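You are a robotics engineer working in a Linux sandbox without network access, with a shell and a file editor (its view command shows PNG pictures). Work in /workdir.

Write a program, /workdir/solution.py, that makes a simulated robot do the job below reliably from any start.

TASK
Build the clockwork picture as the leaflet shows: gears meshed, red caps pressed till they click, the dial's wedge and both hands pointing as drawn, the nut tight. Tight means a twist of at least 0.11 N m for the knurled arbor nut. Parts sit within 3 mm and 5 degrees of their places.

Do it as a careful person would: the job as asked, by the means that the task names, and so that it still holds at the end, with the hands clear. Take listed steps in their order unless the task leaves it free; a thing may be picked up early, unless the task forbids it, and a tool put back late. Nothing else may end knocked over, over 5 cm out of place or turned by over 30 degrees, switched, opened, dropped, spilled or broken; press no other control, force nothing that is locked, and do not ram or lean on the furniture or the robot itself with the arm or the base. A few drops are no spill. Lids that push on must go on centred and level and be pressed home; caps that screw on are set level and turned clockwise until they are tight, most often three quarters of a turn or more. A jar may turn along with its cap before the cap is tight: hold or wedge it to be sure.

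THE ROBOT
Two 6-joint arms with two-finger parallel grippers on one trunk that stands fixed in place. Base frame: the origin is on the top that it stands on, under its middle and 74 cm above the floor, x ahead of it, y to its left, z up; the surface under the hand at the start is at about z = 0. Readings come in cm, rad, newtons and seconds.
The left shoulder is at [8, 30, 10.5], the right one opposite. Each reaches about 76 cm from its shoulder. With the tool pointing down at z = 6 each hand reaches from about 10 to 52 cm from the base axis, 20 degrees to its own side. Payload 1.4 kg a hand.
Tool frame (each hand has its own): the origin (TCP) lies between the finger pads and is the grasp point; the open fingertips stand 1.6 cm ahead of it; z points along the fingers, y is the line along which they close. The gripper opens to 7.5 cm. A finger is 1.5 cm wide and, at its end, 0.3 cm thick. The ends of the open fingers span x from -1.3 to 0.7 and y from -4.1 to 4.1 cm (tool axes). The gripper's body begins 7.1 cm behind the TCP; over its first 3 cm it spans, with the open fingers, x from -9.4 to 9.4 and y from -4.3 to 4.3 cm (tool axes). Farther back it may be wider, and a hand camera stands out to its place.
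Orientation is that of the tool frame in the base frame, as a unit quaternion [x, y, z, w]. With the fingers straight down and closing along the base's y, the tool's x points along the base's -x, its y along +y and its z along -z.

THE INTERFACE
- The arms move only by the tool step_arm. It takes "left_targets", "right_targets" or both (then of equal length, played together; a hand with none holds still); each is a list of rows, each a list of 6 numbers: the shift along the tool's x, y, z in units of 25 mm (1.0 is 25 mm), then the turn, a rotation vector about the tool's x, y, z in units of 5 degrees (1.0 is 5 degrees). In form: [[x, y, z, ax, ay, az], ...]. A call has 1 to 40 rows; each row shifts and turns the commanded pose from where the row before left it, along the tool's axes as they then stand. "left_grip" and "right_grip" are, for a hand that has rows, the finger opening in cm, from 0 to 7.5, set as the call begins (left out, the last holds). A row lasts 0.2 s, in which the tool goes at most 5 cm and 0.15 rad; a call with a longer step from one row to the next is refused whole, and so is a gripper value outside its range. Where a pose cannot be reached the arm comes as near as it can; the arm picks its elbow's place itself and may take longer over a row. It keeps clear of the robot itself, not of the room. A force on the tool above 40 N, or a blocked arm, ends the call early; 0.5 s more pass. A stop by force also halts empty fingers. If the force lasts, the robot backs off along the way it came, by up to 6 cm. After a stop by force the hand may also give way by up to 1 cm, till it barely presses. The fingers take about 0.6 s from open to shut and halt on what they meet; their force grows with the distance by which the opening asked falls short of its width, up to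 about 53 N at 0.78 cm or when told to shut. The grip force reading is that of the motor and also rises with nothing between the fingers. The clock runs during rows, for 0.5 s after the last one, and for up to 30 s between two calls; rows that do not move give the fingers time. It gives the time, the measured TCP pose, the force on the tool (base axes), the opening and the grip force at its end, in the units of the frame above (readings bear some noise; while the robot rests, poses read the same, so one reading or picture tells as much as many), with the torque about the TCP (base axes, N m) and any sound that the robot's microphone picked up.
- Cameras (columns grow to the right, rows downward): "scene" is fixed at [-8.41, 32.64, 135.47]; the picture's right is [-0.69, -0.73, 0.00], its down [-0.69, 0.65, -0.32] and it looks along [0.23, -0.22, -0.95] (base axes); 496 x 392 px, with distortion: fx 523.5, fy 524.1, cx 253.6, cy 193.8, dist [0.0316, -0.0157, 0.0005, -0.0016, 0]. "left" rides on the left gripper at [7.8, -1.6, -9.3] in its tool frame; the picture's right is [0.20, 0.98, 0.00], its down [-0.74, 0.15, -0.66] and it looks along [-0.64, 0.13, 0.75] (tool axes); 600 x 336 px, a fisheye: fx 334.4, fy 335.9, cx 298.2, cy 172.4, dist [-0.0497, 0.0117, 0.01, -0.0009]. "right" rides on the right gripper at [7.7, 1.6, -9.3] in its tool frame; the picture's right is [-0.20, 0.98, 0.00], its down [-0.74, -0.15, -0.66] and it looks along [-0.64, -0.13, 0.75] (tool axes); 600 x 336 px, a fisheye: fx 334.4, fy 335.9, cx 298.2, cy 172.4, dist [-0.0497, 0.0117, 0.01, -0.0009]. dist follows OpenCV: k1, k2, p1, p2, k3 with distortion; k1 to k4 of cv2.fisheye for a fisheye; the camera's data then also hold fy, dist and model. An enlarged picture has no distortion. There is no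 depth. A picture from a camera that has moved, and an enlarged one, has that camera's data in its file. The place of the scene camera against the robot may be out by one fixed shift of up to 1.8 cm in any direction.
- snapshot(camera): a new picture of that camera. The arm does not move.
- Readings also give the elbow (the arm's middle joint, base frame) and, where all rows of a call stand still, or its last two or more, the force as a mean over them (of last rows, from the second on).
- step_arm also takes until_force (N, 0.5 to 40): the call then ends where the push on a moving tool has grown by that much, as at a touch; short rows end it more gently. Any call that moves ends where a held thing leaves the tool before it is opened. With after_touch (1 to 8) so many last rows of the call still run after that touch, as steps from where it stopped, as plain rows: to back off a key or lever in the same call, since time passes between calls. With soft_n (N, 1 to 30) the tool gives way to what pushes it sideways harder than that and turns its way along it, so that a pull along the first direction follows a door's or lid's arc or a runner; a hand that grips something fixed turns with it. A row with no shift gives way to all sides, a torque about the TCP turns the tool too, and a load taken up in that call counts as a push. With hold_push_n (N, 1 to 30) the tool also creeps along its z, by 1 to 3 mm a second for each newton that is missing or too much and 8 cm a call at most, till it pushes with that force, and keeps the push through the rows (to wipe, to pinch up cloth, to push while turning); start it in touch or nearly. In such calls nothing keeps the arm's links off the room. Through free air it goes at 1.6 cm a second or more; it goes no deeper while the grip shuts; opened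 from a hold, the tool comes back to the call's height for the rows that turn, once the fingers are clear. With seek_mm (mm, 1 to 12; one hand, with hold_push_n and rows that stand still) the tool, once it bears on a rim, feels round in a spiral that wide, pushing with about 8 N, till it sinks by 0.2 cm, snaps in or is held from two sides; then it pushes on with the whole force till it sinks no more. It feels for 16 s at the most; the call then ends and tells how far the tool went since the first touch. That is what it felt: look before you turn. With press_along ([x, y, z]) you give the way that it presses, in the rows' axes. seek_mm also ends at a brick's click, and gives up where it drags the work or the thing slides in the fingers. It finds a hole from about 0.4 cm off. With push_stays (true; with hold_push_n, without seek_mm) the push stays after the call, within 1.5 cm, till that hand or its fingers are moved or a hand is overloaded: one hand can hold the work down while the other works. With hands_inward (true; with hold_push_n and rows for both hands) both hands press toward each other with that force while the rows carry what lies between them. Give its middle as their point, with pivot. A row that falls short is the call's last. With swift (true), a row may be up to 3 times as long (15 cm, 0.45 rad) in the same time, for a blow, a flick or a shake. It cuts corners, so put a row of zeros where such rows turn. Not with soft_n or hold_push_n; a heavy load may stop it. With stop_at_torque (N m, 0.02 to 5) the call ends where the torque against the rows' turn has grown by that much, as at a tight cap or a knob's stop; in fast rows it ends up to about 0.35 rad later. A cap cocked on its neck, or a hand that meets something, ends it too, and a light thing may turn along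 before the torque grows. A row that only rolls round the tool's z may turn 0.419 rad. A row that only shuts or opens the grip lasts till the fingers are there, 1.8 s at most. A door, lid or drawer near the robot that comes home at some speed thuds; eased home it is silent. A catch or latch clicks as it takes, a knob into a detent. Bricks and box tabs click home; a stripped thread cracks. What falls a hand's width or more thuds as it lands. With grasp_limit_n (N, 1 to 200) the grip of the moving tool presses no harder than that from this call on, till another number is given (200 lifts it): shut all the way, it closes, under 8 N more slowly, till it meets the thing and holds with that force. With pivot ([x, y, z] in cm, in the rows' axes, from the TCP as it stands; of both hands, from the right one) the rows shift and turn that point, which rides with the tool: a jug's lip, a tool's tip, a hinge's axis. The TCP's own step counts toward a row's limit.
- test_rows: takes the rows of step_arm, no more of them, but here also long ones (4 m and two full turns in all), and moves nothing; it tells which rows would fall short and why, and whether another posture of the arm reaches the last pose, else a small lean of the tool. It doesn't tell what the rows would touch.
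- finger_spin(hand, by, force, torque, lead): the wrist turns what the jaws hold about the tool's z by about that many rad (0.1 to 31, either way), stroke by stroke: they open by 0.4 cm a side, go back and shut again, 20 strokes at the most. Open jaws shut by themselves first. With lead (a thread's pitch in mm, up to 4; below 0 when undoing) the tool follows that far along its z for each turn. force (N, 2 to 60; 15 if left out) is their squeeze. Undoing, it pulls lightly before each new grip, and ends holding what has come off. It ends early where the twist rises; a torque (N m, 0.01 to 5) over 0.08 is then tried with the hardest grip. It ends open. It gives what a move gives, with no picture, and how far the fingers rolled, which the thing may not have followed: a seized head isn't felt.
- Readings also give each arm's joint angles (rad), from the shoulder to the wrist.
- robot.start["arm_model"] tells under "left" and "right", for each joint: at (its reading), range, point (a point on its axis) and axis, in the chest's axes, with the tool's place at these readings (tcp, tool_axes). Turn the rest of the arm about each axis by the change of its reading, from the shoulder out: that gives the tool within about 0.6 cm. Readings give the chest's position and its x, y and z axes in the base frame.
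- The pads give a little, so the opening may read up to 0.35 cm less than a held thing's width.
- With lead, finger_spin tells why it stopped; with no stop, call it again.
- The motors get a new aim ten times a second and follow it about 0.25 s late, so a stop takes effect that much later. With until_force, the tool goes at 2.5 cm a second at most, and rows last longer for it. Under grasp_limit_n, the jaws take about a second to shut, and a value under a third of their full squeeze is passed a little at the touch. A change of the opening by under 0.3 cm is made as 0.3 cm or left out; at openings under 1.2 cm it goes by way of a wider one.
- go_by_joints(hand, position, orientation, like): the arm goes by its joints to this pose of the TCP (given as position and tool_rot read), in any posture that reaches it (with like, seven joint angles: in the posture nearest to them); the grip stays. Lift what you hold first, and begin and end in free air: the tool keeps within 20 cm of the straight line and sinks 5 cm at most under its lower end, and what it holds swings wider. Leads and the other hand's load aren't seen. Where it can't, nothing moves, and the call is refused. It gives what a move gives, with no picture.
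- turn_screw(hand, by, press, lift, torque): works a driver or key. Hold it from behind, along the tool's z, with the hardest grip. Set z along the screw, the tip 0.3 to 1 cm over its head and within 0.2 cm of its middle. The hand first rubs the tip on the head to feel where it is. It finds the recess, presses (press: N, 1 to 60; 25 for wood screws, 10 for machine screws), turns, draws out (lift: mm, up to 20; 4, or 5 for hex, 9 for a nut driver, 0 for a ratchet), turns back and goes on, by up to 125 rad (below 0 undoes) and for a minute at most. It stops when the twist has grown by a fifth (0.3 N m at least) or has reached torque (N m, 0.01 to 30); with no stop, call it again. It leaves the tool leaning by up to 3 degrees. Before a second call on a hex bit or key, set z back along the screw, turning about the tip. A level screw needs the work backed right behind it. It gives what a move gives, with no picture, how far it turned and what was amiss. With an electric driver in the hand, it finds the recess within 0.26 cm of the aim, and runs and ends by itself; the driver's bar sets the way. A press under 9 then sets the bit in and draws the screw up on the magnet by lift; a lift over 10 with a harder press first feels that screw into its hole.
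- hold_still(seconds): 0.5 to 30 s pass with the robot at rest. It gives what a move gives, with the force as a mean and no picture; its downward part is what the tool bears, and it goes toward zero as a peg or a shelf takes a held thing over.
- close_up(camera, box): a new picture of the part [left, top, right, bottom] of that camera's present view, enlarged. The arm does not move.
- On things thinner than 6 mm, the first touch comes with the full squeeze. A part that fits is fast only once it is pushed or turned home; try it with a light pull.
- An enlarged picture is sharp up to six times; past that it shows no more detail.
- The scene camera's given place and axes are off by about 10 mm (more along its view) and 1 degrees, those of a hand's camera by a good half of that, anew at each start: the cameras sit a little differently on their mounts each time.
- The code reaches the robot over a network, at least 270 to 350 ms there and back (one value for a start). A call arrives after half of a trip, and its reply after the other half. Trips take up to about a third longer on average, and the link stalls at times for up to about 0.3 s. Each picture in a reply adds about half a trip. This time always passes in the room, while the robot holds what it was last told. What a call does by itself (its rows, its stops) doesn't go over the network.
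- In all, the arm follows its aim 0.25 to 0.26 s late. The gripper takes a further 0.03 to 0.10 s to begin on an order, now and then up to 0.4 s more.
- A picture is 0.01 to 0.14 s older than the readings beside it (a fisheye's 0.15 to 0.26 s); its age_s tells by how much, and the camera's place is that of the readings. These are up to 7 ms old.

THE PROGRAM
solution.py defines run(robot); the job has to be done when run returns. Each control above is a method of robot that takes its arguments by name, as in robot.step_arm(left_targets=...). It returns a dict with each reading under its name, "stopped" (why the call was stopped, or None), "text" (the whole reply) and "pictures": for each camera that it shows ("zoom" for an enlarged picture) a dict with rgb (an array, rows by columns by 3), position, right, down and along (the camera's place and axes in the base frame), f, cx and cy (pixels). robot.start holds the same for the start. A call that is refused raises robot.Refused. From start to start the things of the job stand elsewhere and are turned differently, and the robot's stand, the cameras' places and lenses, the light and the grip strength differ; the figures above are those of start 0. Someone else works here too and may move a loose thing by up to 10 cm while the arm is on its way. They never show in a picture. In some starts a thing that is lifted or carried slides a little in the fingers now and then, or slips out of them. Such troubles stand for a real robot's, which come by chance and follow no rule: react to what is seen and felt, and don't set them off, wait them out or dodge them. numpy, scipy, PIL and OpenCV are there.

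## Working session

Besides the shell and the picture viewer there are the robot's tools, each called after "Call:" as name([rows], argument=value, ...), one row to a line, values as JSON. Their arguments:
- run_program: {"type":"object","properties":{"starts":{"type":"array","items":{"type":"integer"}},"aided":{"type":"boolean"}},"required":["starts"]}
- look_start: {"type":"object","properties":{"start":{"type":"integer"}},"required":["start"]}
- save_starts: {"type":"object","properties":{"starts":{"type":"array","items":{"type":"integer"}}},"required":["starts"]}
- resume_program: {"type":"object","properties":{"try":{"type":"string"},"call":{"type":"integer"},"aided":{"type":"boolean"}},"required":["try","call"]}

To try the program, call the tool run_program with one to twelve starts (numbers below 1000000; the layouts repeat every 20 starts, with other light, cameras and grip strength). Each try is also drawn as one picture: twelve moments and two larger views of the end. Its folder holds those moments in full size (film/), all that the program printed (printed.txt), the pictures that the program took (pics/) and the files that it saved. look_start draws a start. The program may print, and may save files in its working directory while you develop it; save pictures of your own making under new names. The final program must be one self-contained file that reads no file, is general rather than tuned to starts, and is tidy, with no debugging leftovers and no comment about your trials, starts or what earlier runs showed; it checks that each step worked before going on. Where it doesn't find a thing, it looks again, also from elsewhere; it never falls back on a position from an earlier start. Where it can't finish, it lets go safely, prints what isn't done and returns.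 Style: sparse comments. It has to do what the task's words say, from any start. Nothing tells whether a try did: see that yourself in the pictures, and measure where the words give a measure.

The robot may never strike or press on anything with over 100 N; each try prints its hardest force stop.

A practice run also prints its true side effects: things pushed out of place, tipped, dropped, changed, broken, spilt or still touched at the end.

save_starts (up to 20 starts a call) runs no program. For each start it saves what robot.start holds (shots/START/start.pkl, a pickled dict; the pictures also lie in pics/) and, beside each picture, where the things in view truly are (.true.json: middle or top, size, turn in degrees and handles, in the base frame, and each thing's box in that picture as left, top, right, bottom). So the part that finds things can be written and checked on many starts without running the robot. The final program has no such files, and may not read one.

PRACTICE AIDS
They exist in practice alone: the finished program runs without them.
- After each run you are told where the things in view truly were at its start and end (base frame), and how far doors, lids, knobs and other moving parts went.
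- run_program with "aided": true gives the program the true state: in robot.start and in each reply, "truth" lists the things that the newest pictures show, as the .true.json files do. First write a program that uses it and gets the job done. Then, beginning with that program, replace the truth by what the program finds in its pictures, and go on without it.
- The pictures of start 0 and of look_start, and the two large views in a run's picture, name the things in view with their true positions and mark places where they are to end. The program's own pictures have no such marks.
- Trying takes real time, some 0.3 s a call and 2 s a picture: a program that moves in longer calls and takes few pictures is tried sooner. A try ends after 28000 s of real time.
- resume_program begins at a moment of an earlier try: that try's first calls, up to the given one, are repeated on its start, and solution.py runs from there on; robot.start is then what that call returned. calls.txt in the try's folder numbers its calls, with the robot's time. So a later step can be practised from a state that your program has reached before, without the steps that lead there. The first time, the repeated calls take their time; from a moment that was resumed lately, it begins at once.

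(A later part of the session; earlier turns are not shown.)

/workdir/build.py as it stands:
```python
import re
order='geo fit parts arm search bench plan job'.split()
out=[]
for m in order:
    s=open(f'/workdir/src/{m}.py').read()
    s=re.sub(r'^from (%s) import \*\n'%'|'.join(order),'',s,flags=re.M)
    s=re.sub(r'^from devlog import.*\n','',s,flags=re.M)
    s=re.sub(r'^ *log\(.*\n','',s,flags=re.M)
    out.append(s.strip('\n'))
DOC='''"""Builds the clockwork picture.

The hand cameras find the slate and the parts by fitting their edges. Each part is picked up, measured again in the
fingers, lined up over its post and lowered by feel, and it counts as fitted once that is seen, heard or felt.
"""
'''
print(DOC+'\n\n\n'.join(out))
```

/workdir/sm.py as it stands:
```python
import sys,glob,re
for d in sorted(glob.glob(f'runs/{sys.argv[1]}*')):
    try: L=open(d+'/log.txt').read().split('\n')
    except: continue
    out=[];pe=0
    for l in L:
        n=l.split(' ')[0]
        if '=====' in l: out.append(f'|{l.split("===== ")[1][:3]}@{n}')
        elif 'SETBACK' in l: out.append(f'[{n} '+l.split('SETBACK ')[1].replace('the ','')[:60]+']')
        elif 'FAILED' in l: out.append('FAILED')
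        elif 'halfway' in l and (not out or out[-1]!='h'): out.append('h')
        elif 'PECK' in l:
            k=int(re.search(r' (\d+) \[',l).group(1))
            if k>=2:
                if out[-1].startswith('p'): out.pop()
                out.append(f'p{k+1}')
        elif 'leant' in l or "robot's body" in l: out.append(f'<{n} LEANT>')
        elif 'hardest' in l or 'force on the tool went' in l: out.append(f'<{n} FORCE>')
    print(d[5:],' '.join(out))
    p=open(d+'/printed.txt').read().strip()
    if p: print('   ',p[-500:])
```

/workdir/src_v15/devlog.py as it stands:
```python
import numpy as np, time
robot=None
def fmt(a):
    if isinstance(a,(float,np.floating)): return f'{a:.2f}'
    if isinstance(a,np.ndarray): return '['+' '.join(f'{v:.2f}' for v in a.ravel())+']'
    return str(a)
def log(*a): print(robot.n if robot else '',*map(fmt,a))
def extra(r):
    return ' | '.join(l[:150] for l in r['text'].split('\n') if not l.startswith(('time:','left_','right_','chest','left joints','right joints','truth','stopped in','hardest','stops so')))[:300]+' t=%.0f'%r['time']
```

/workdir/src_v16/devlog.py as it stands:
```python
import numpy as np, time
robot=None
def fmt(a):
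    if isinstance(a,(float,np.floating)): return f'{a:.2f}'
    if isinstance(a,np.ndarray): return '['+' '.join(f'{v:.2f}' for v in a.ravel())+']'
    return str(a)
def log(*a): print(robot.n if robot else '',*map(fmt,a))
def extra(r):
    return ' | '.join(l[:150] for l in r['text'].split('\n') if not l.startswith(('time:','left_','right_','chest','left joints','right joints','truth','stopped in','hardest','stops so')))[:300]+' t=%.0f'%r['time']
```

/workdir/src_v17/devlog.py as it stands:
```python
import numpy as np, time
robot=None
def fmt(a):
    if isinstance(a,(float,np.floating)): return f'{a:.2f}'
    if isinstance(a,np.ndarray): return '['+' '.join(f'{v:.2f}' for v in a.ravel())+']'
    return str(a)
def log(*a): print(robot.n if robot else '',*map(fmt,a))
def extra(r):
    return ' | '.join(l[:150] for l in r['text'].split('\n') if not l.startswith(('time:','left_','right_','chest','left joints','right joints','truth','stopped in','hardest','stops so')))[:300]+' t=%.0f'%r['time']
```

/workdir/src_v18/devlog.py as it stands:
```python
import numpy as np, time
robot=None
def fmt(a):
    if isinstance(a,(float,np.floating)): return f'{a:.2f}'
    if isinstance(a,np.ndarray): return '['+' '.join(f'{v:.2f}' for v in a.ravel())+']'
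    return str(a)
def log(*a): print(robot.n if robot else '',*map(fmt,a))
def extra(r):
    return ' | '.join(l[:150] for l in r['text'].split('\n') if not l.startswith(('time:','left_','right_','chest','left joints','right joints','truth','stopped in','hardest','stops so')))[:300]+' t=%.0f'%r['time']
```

Call:
run_program(starts=[4100,4101,4103,4105,4108,4111], aided=true)

```text
start 4100: the program ran to its end; ended at 295 s after 150 calls; force stops 0; side effects: none; picture: runs/026_start4100/film.png
truly, at the start (base frame, cm): painted slate with axles middle [29.1, 0.2, 2.6], turned -87.0 degrees; brass gear wheel middle [40.3, 30.7, 1.2], turned 85.0 degrees; silver gear wheel middle [17.0, 32.1, 0.8], turned 179.0 degrees; copper gear wheel middle [40.1, 40.7, 1.2], turned -28.0 degrees; black gear wheel middle [24.3, 24.3, 1.4], turned -26.0 degrees; blue gear wheel middle [24.3, 37.0, 1.4], turned -90.0 degrees; clock dial middle [30.1, -18.4, 1.1], turned 172.0 degrees; black hour hand middle [28.3, -41.8, 1.1], turned 130.0 degrees; blue minute hand middle [38.7, -38.8, 1.4], turned 103.0 degrees; red axle cap middle [20.7, -32.8, 1.3], turned 103.0 degrees; red axle cap middle [17.2, -41.9, 0.7], turned 66.0 degrees; red axle cap middle [40.2, -32.0, 0.7], turned -179.0 degrees; red axle cap middle [27.9, -29.1, 1.3], turned -169.0 degrees; red axle cap middle [36.9, -26.7, 1.3], turned 95.0 degrees; knurled arbor nut middle [39.9, -18.7, 0.7], turned -147.0 degrees; gear wheel board middle [29.5, 29.5, 0.3], turned -90.0 degrees
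truly, at the end (base frame, cm): painted slate with axles middle [29.1, 0.2, 2.6], turned -87.0 degrees; brass gear wheel middle [40.3, 30.7, 1.2], turned 85.0 degrees; silver gear wheel middle [17.0, 32.1, 0.8], turned 179.0 degrees; copper gear wheel middle [40.1, 40.7, 1.2], turned -28.0 degrees; black gear wheel middle [24.3, 24.3, 1.4], turned -26.0 degrees; blue gear wheel middle [24.3, 37.0, 1.4], turned -90.0 degrees; clock dial middle [29.9, -18.4, 1.1], turned 172.0 degrees; black hour hand middle [27.8, -41.8, 1.1], turned 130.0 degrees; blue minute hand middle [38.6, -38.8, 1.3], turned 103.0 degrees; red axle cap middle [20.6, -32.8, 1.3], turned 103.0 degrees; red axle cap middle [17.2, -41.9, 0.7], turned 66.0 degrees; red axle cap middle [40.2, -32.0, 0.7], turned -179.0 degrees; red axle cap middle [27.8, -29.1, 1.3], turned -169.0 degrees; red axle cap middle [36.8, -26.7, 1.3], turned 96.0 degrees; knurled arbor nut middle [33.9, -8.7, 5.4], turned -162.0 degrees; clock parts board middle [29.4, -29.5, 0.3], turned -90.0 degrees

start 4101: the program ran to its end; ended at 283 s after 144 calls; force stops 0; side effects: none; picture: runs/026_start4101/film.png
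truly, at the start (base frame, cm): painted slate with axles middle [26.1, 14.4, 2.6], turned 170.0 degrees; brass gear wheel middle [38.0, 48.3, 1.4], turned -104.0 degrees; silver gear wheel middle [25.6, 41.7, 1.4], turned 5.0 degrees; copper gear wheel middle [25.1, 30.4, 1.4], turned -105.0 degrees; black gear wheel middle [39.5, 35.3, 1.3], turned -111.0 degrees; blue gear wheel middle [16.6, 48.2, 0.8], turned -116.0 degrees; clock dial middle [34.0, -6.7, 1.0], turned 98.0 degrees; black hour hand middle [33.4, -26.2, 1.1], turned -91.0 degrees; blue minute hand middle [28.0, -19.0, 1.1], turned 64.0 degrees; red axle cap middle [27.8, -8.6, 1.3], turned -136.0 degrees; red axle cap middle [20.4, -7.3, 1.3], turned 90.0 degrees; red axle cap middle [29.0, -27.9, 1.3], turned -68.0 degrees; red axle cap middle [18.7, -30.7, 0.7], turned 150.0 degrees; knurled arbor nut middle [38.3, -22.8, 1.2], turned 88.0 degrees; gear wheel board middle [29.5, 39.5, 0.3], turned -90.0 degrees; clock parts board middle [29.5, -19.5, 0.3], turned -90.0 degrees
truly, at the end (base frame, cm): painted slate with axles middle [26.1, 14.4, 2.6], turned 170.0 degrees; brass gear wheel middle [38.0, 48.3, 1.4], turned -104.0 degrees; silver gear wheel middle [25.6, 41.7, 1.4], turned 5.0 degrees; copper gear wheel middle [25.1, 30.4, 1.4], turned -105.0 degrees; black gear wheel middle [39.5, 35.3, 1.3], turned -111.0 degrees; clock dial middle [34.0, -6.7, 1.0], turned 98.0 degrees; black hour hand middle [33.4, -26.2, 1.1], turned -91.0 degrees; blue minute hand middle [28.0, -19.0, 1.1], turned 64.0 degrees; red axle cap middle [27.8, -8.6, 1.3], turned -137.0 degrees; red axle cap middle [18.7, -23.1, 0.7], turned 84.0 degrees; red axle cap middle [20.5, -7.3, 1.3], turned 90.0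 degrees; red axle cap middle [29.0, -27.9, 1.3], turned -68.0 degrees; red axle cap middle [18.7, -30.7, 0.7], turned 150.0 degrees; knurled arbor nut middle [16.3, 11.7, 5.4], turned -145.0 degrees; gear wheel board middle [29.5, 39.5, 0.3], turned -90.0 degrees; napkin middle [25.0, -45.3, 2.0], its own corners [[24.1, -36.5, 0.1], [22.7, -43.5, 0.6], [24.0, -55.7, 0.1], [33.1, -39.4, 0.1]], 24% lying open

start 4103: the program ran to its end; ended at 284 s after 154 calls; force stops 0; side effects: none; picture: runs/026_start4103/film.png
truly, at the start (base frame, cm): painted slate with axles middle [24.2, 14.4, 2.6], turned -88.0 degrees; brass gear wheel middle [31.0, 52.7, 1.4], turned -117.0 degrees; silver gear wheel middle [8.4, 49.7, 0.8], turned 21.0 degrees; copper gear wheel middle [21.8, 35.2, 1.4], turned -69.0 degrees; black gear wheel middle [29.5, 37.2, 1.4], turned -124.0 degrees; blue gear wheel middle [19.6, 49.5, 1.4], turned 88.0 degrees; clock dial middle [27.9, -8.2, 1.1], turned 165.0 degrees; black hour hand middle [22.1, -19.4, 1.1], turned 102.0 degrees; blue minute hand middle [28.8, -17.7, 1.1], turned 70.0 degrees; red axle cap middle [20.4, -14.5, 1.3], turned 9.0 degrees; red axle cap middle [15.6, -13.2, 1.3], turned 43.0 degrees; red axle cap middle [31.8, -28.2, 0.7], turned -176.0 degrees; red axle cap middle [22.5, -25.9, 1.3], turned -135.0 degrees; red axle cap middle [21.7, -10.0, 1.3], turned -111.0 degrees; knurled arbor nut middle [34.9, -11.2, 0.7], turned 63.0 degrees; clockwork leaflet middle [49.7, 16.3, 13.3], turned -87.0 degrees
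truly, at the end (base frame, cm): painted slate with axles middle [24.3, 14.4, 2.6], turned -88.0 degrees; brass gear wheel middle [31.0, 52.7, 1.4], turned -117.0 degrees; silver gear wheel middle [8.4, 49.7, 0.8], turned 21.0 degrees; copper gear wheel middle [21.8, 35.2, 1.4], turned -69.0 degrees; black gear wheel middle [29.5, 37.2, 1.4], turned -124.0 degrees; blue gear wheel middle [19.6, 49.5, 1.4], turned 88.0 degrees; clock dial middle [27.9, -8.2, 1.1], turned 165.0 degrees; black hour hand middle [22.1, -19.3, 1.1], turned 102.0 degrees; blue minute hand middle [28.8, -17.7, 1.1], turned 70.0 degrees; red axle cap middle [20.0, -14.6, 1.3], turned 8.0 degrees; red axle cap middle [15.6, -13.2, 1.3], turned 43.0 degrees; red axle cap middle [31.8, -28.2, 0.7], turned -176.0 degrees; red axle cap middle [22.5, -25.9, 1.3], turned -135.0 degrees; red axle cap middle [21.7, -10.0, 1.3], turned -112.0 degrees; knurled arbor nut middle [28.8, 5.4, 5.4], turned 136.0 degrees; napkin middle [20.0, -40.3, 2.0], its own corners [[19.1, -31.5, 0.1], [17.7, -38.5, 0.6], [19.0, -50.7, 0.1], [28.1, -34.4, 0.1]], 24% lying open

start 4105: the program ran to its end; ended at 278 s after 157 calls; force stops 0; side effects: none; picture: runs/026_start4105/film.png
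truly, at the start (base frame, cm): painted slate with axles middle [26.6, 0.8, 2.6], turned -173.0 degrees; brass gear wheel middle [45.5, 41.6, 1.2], turned -142.0 degrees; silver gear wheel middle [21.4, 38.2, 0.8], turned 74.0 degrees; copper gear wheel middle [31.4, 21.6, 1.3], turned 15.0 degrees; black gear wheel middle [36.1, 47.7, 1.2], turned -34.0 degrees; blue gear wheel middle [29.5, 34.0, 1.4], turned -178.0 degrees; clock dial middle [35.9, -16.1, 1.1], turned 59.0 degrees; black hour hand middle [28.7, -28.6, 1.1], turned 165.0 degrees; blue minute hand middle [39.7, -24.3, 1.1], turned 49.0 degrees; red axle cap middle [24.3, -16.1, 1.0], turned -141.0 degrees; red axle cap middle [44.8, -24.3, 0.7], turned -106.0 degrees; red axle cap middle [40.2, -35.3, 1.3], turned 55.0 degrees; red axle cap middle [45.2, -14.4, 0.7], turned -97.0 degrees; red axle cap middle [36.7, -40.8, 0.8], turned -13.0 degrees; knurled arbor nut middle [33.0, -32.9, 1.2], turned -144.0 degrees; clock parts board middle [34.5, -24.5, 0.3], turned -90.0 degrees
truly, at the end (base frame, cm): painted slate with axles middle [26.6, 0.8, 2.6], turned -173.0 degrees; brass gear wheel middle [45.5, 41.6, 1.2], turned -142.0 degrees; silver gear wheel middle [21.4, 38.2, 0.8], turned 74.0 degrees; copper gear wheel middle [31.4, 21.6, 1.3], turned 15.0 degrees; black gear wheel middle [36.1, 47.7, 1.2], turned -34.0 degrees; blue gear wheel middle [29.5, 34.0, 1.4], turned -178.0 degrees; clock dial middle [35.9, -16.1, 1.1], turned 59.0 degrees; black hour hand middle [28.7, -28.6, 1.1], turned 165.0 degrees; blue minute hand middle [39.7, -24.3, 1.1], turned 49.0 degrees; red axle cap middle [24.3, -16.2, 1.0], turned -142.0 degrees; red axle cap middle [44.8, -24.3, 0.7], turned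 -106.0 degrees; red axle cap middle [45.2, -14.4, 0.7], turned -97.0 degrees; red axle cap middle [36.7, -40.8, 0.8], turned -13.0 degrees; knurled arbor nut middle [18.0, -4.6, 5.4], turned -158.0 degrees; gear wheel board middle [34.5, 34.5, 0.3], turned -90.0 degrees; napkin middle [29.7, -49.6, 1.5], its own corners [[27.4, -38.2, 0.1], [28.1, -47.7, 0.5], [29.0, -60.9, 0.1], [39.0, -45.1, 0.1]], 25% lying open

start 4108: the program ran to its end; ended at 317 s after 167 calls; force stops 0; side effects: none; picture: runs/026_start4108/film.png
truly, at the start (base frame, cm): painted slate with axles middle [34.5, 5.0, 2.6], turned -90.0 degrees; brass gear wheel middle [43.2, 42.0, 1.4], turned 177.0 degrees; silver gear wheel middle [26.3, 35.5, 1.4], turned -19.0 degrees; copper gear wheel middle [42.7, 24.8, 1.4], turned 148.0 degrees; black gear wheel middle [23.8, 29.0, 1.1], turned -124.0 degrees; blue gear wheel middle [24.1, 43.0, 1.2], turned 121.0 degrees; clock dial middle [42.7, -24.4, 1.1], turned -58.0 degrees; black hour hand middle [27.9, -16.5, 1.1], turned 4.0 degrees; blue minute hand middle [35.5, -30.2, 1.1], turned -166.0 degrees; red axle cap middle [45.3, -11.0, 0.7], turned 158.0 degrees; red axle cap middle [36.6, -36.8, 1.3], turned 4.0 degrees; red axle cap middle [30.0, -31.6, 1.3], turned 82.0 degrees; red axle cap middle [31.7, -21.2, 1.3], turned -152.0 degrees; red axle cap middle [35.2, -16.1, 1.3], turned -68.0 degrees; knurled arbor nut middle [28.0, -38.3, 1.2], turned -117.0 degrees; clock parts board middle [33.9, -27.3, 0.3], turned -86.0 degrees
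truly, at the end (base frame, cm): painted slate with axles middle [34.5, 5.0, 2.6], turned -90.0 degrees; brass gear wheel middle [43.2, 42.0, 1.4], turned 177.0 degrees; silver gear wheel middle [26.3, 35.5, 1.4], turned -19.0 degrees; copper gear wheel middle [42.7, 24.8, 1.4], turned 148.0 degrees; black gear wheel middle [23.8, 29.0, 1.1], turned -124.0 degrees; blue gear wheel middle [24.1, 43.0, 1.2], turned 121.0 degrees; clock dial middle [42.6, -24.6, 1.1], turned -57.0 degrees; black hour hand middle [27.2, -17.8, 1.1], turned 4.0 degrees; blue minute hand middle [35.4, -30.4, 1.1], turned -165.0 degrees; red axle cap middle [45.3, -11.0, 0.7], turned 158.0 degrees; red axle cap middle [36.6, -37.1, 1.3], turned 5.0 degrees; red axle cap middle [30.0, -32.0, 1.3], turned 82.0 degrees; red axle cap middle [31.5, -21.5, 1.3], turned -151.0 degrees; red axle cap middle [35.0, -16.4, 1.3], turned -67.0 degrees; knurled arbor nut middle [38.8, -4.2, 5.4], turned -45.0 degrees; gear wheel board middle [34.5, 34.5, 0.3], turned -90.0 degrees

start 4111: the program ran to its end; ended at 279 s after 146 calls; force stops 0; side effects: none; picture: runs/026_start4111/film.png
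truly, at the start (base frame, cm): painted slate with axles middle [34.5, 5.0, 2.6], turned -90.0 degrees; brass gear wheel middle [43.2, 43.9, 1.4], turned -63.0 degrees; silver gear wheel middle [32.3, 38.2, 1.4], turned 20.0 degrees; copper gear wheel middle [27.5, 25.6, 1.4], turned 139.0 degrees; black gear wheel middle [27.5, 48.2, 1.1], turned -138.0 degrees; blue gear wheel middle [16.6, 39.9, 0.8], turned 115.0 degrees; clock dial middle [33.7, -17.2, 1.1], turned 28.0 degrees; black hour hand middle [33.4, -25.8, 1.1], turned 143.0 degrees; blue minute hand middle [24.2, -17.2, 0.9], turned -166.0 degrees; red axle cap middle [27.1, -11.0, 0.7], turned -54.0 degrees; red axle cap middle [26.6, -27.3, 1.3], turned -73.0 degrees; red axle cap middle [25.9, -29.8, 1.3], turned -131.0 degrees; red axle cap middle [38.4, -31.2, 1.3], turned -139.0 degrees; red axle cap middle [26.3, -37.2, 1.3], turned 97.0 degrees; knurled arbor nut middle [32.8, -32.4, 1.2], turned -26.0 degrees; clock parts board middle [34.8, -26.8, 0.3], turned -86.0 degrees
truly, at the end (base frame, cm): painted slate with axles middle [34.5, 5.0, 2.6], turned -90.0 degrees; brass gear wheel middle [43.2, 43.9, 1.4], turned -63.0 degrees; silver gear wheel middle [32.3, 38.2, 1.4], turned 20.0 degrees; copper gear wheel middle [27.5, 25.6, 1.4], turned 139.0 degrees; black gear wheel middle [27.5, 48.2, 1.1], turned -138.0 degrees; blue gear wheel middle [16.6, 39.9, 0.8], turned 115.0 degrees; clock dial middle [33.7, -17.2, 1.1], turned 28.0 degrees; black hour hand middle [33.4, -25.8, 1.1], turned 143.0 degrees; blue minute hand middle [24.2, -17.2, 0.9], turned -166.0 degrees; red axle cap middle [27.1, -11.0, 0.7], turned -54.0 degrees; red axle cap middle [26.6, -27.3, 1.3], turned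 -73.0 degrees; red axle cap middle [25.9, -29.8, 1.3], turned -131.0 degrees; red axle cap middle [38.4, -31.2, 1.3], turned -139.0 degrees; red axle cap middle [26.3, -37.2, 1.3], turned 97.0 degrees; knurled arbor nut middle [38.8, -4.2, 5.4], turned 15.0 degrees; gear wheel board middle [34.5, 34.5, 0.3], turned -90.0 degrees
```

```bash
cd /workdir && python sm.py 026 | cut -c1-300; cp -r src src_v19; python build.py > solution.py && python lint.py solution.py; awk 'length>120 {print FILENAME": "FNR}' solution.py; wc -l solution.py; grep -n "log(\|extra\|devlog\|open(\|truth\|__import__\|#" solution.py; python -c "
import solution, time; print('ok', solution.STEPS[-1])"; cat lastview.py
```

```text
026_start4100 |nut@49 h [149 END: on arbor [9.2669126  4.24853049 3.07227321] ] FAILED
026_start4101 |nut@49 h [116 nut left fingers ] [143 END: on arbor [9.28067873 4.29941889 3.13891177] ] FAILED
026_start4103 |nut@52 h [112 fingers do not get round nut ] h [153 END: on arbor [9.183567   4.26199185 3.14959785] ] FAILED
026_start4105 |nut@48 h [156 END: on arbor [9.1968281  4.30640155 3.14523858] ] FAILED
026_start4108 |nut@49 [55 nut left fingers ] h [166 END: on arbor [9.18356755 4.26963652 3.14051574] ] FAILED
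026_start4111 |nut@48 h [145 END: on arbor [9.17870621 4.27347576 3.1364991 ] ] FAILED
unused def run
1852 solution.py
365:# Lengths are in cm. The slate's frame lies in its painted face, x toward the arbor's end, y toward 12 o'clock.
524:# Points on the left gripper, and how far the robot keeps each from the axis of that arm's base.
783:        warmth = np.log(sample[:, 0] / sample[:, 2])
1163:# The parts that may lie on their side or upside down, with the radii and heights of the rims that they can rest on.
ok (<solution.Kind object at 0x7fb220c9d7b0>, array([9.196, 4.3  , 2.7  ]))
import json,sys,glob,cv2,numpy as np
ims=[]
for r in sys.argv[1:]:
    d=glob.glob(f'runs/*start{r}')[-1]
    F=sorted(glob.glob(d+'/pics/*zoom.png'),key=lambda f:int(f.split('/')[-1].split('_')[0]))
    W=[f for f in F[-60:] if json.load(open(f[:-3]+"json"))["f"]<500]
    def red(f):
        b,g,rr=cv2.imread(f).astype(int).transpose(2,0,1); return ((rr>2*g+20)&(rr>2*b)&(g<1.4*b+10)).sum()
    f=max(W,key=red); im=cv2.resize(cv2.imread(f),(600,600)); cv2.putText(im,r+' '+f.split('/')[-1],(5,20),0,0.7,(0,255,255),2); ims.append(im)
if len(ims)%2: ims.append(ims[0]*0)
cv2.imwrite('v/last.png',np.vstack([np.hstack(ims[i:i+2]) for i in range(0,len(ims),2)]))
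```

```bash
cd /workdir && cp solution.py sol_v19.py && grep -h "SETBACK.*left the fingers" runs/02[0-4]_*/log.txt | cut -d' ' -f3- | sort | uniq -c
```

```text
      4 the black gear left the fingers 
      2 the brass gear left the fingers 
      9 the cap left the fingers 
      4 the copper gear left the fingers 
      1 the dial left the fingers 
      1 the nut left the fingers 
      1 the silver gear left the fingers 
```

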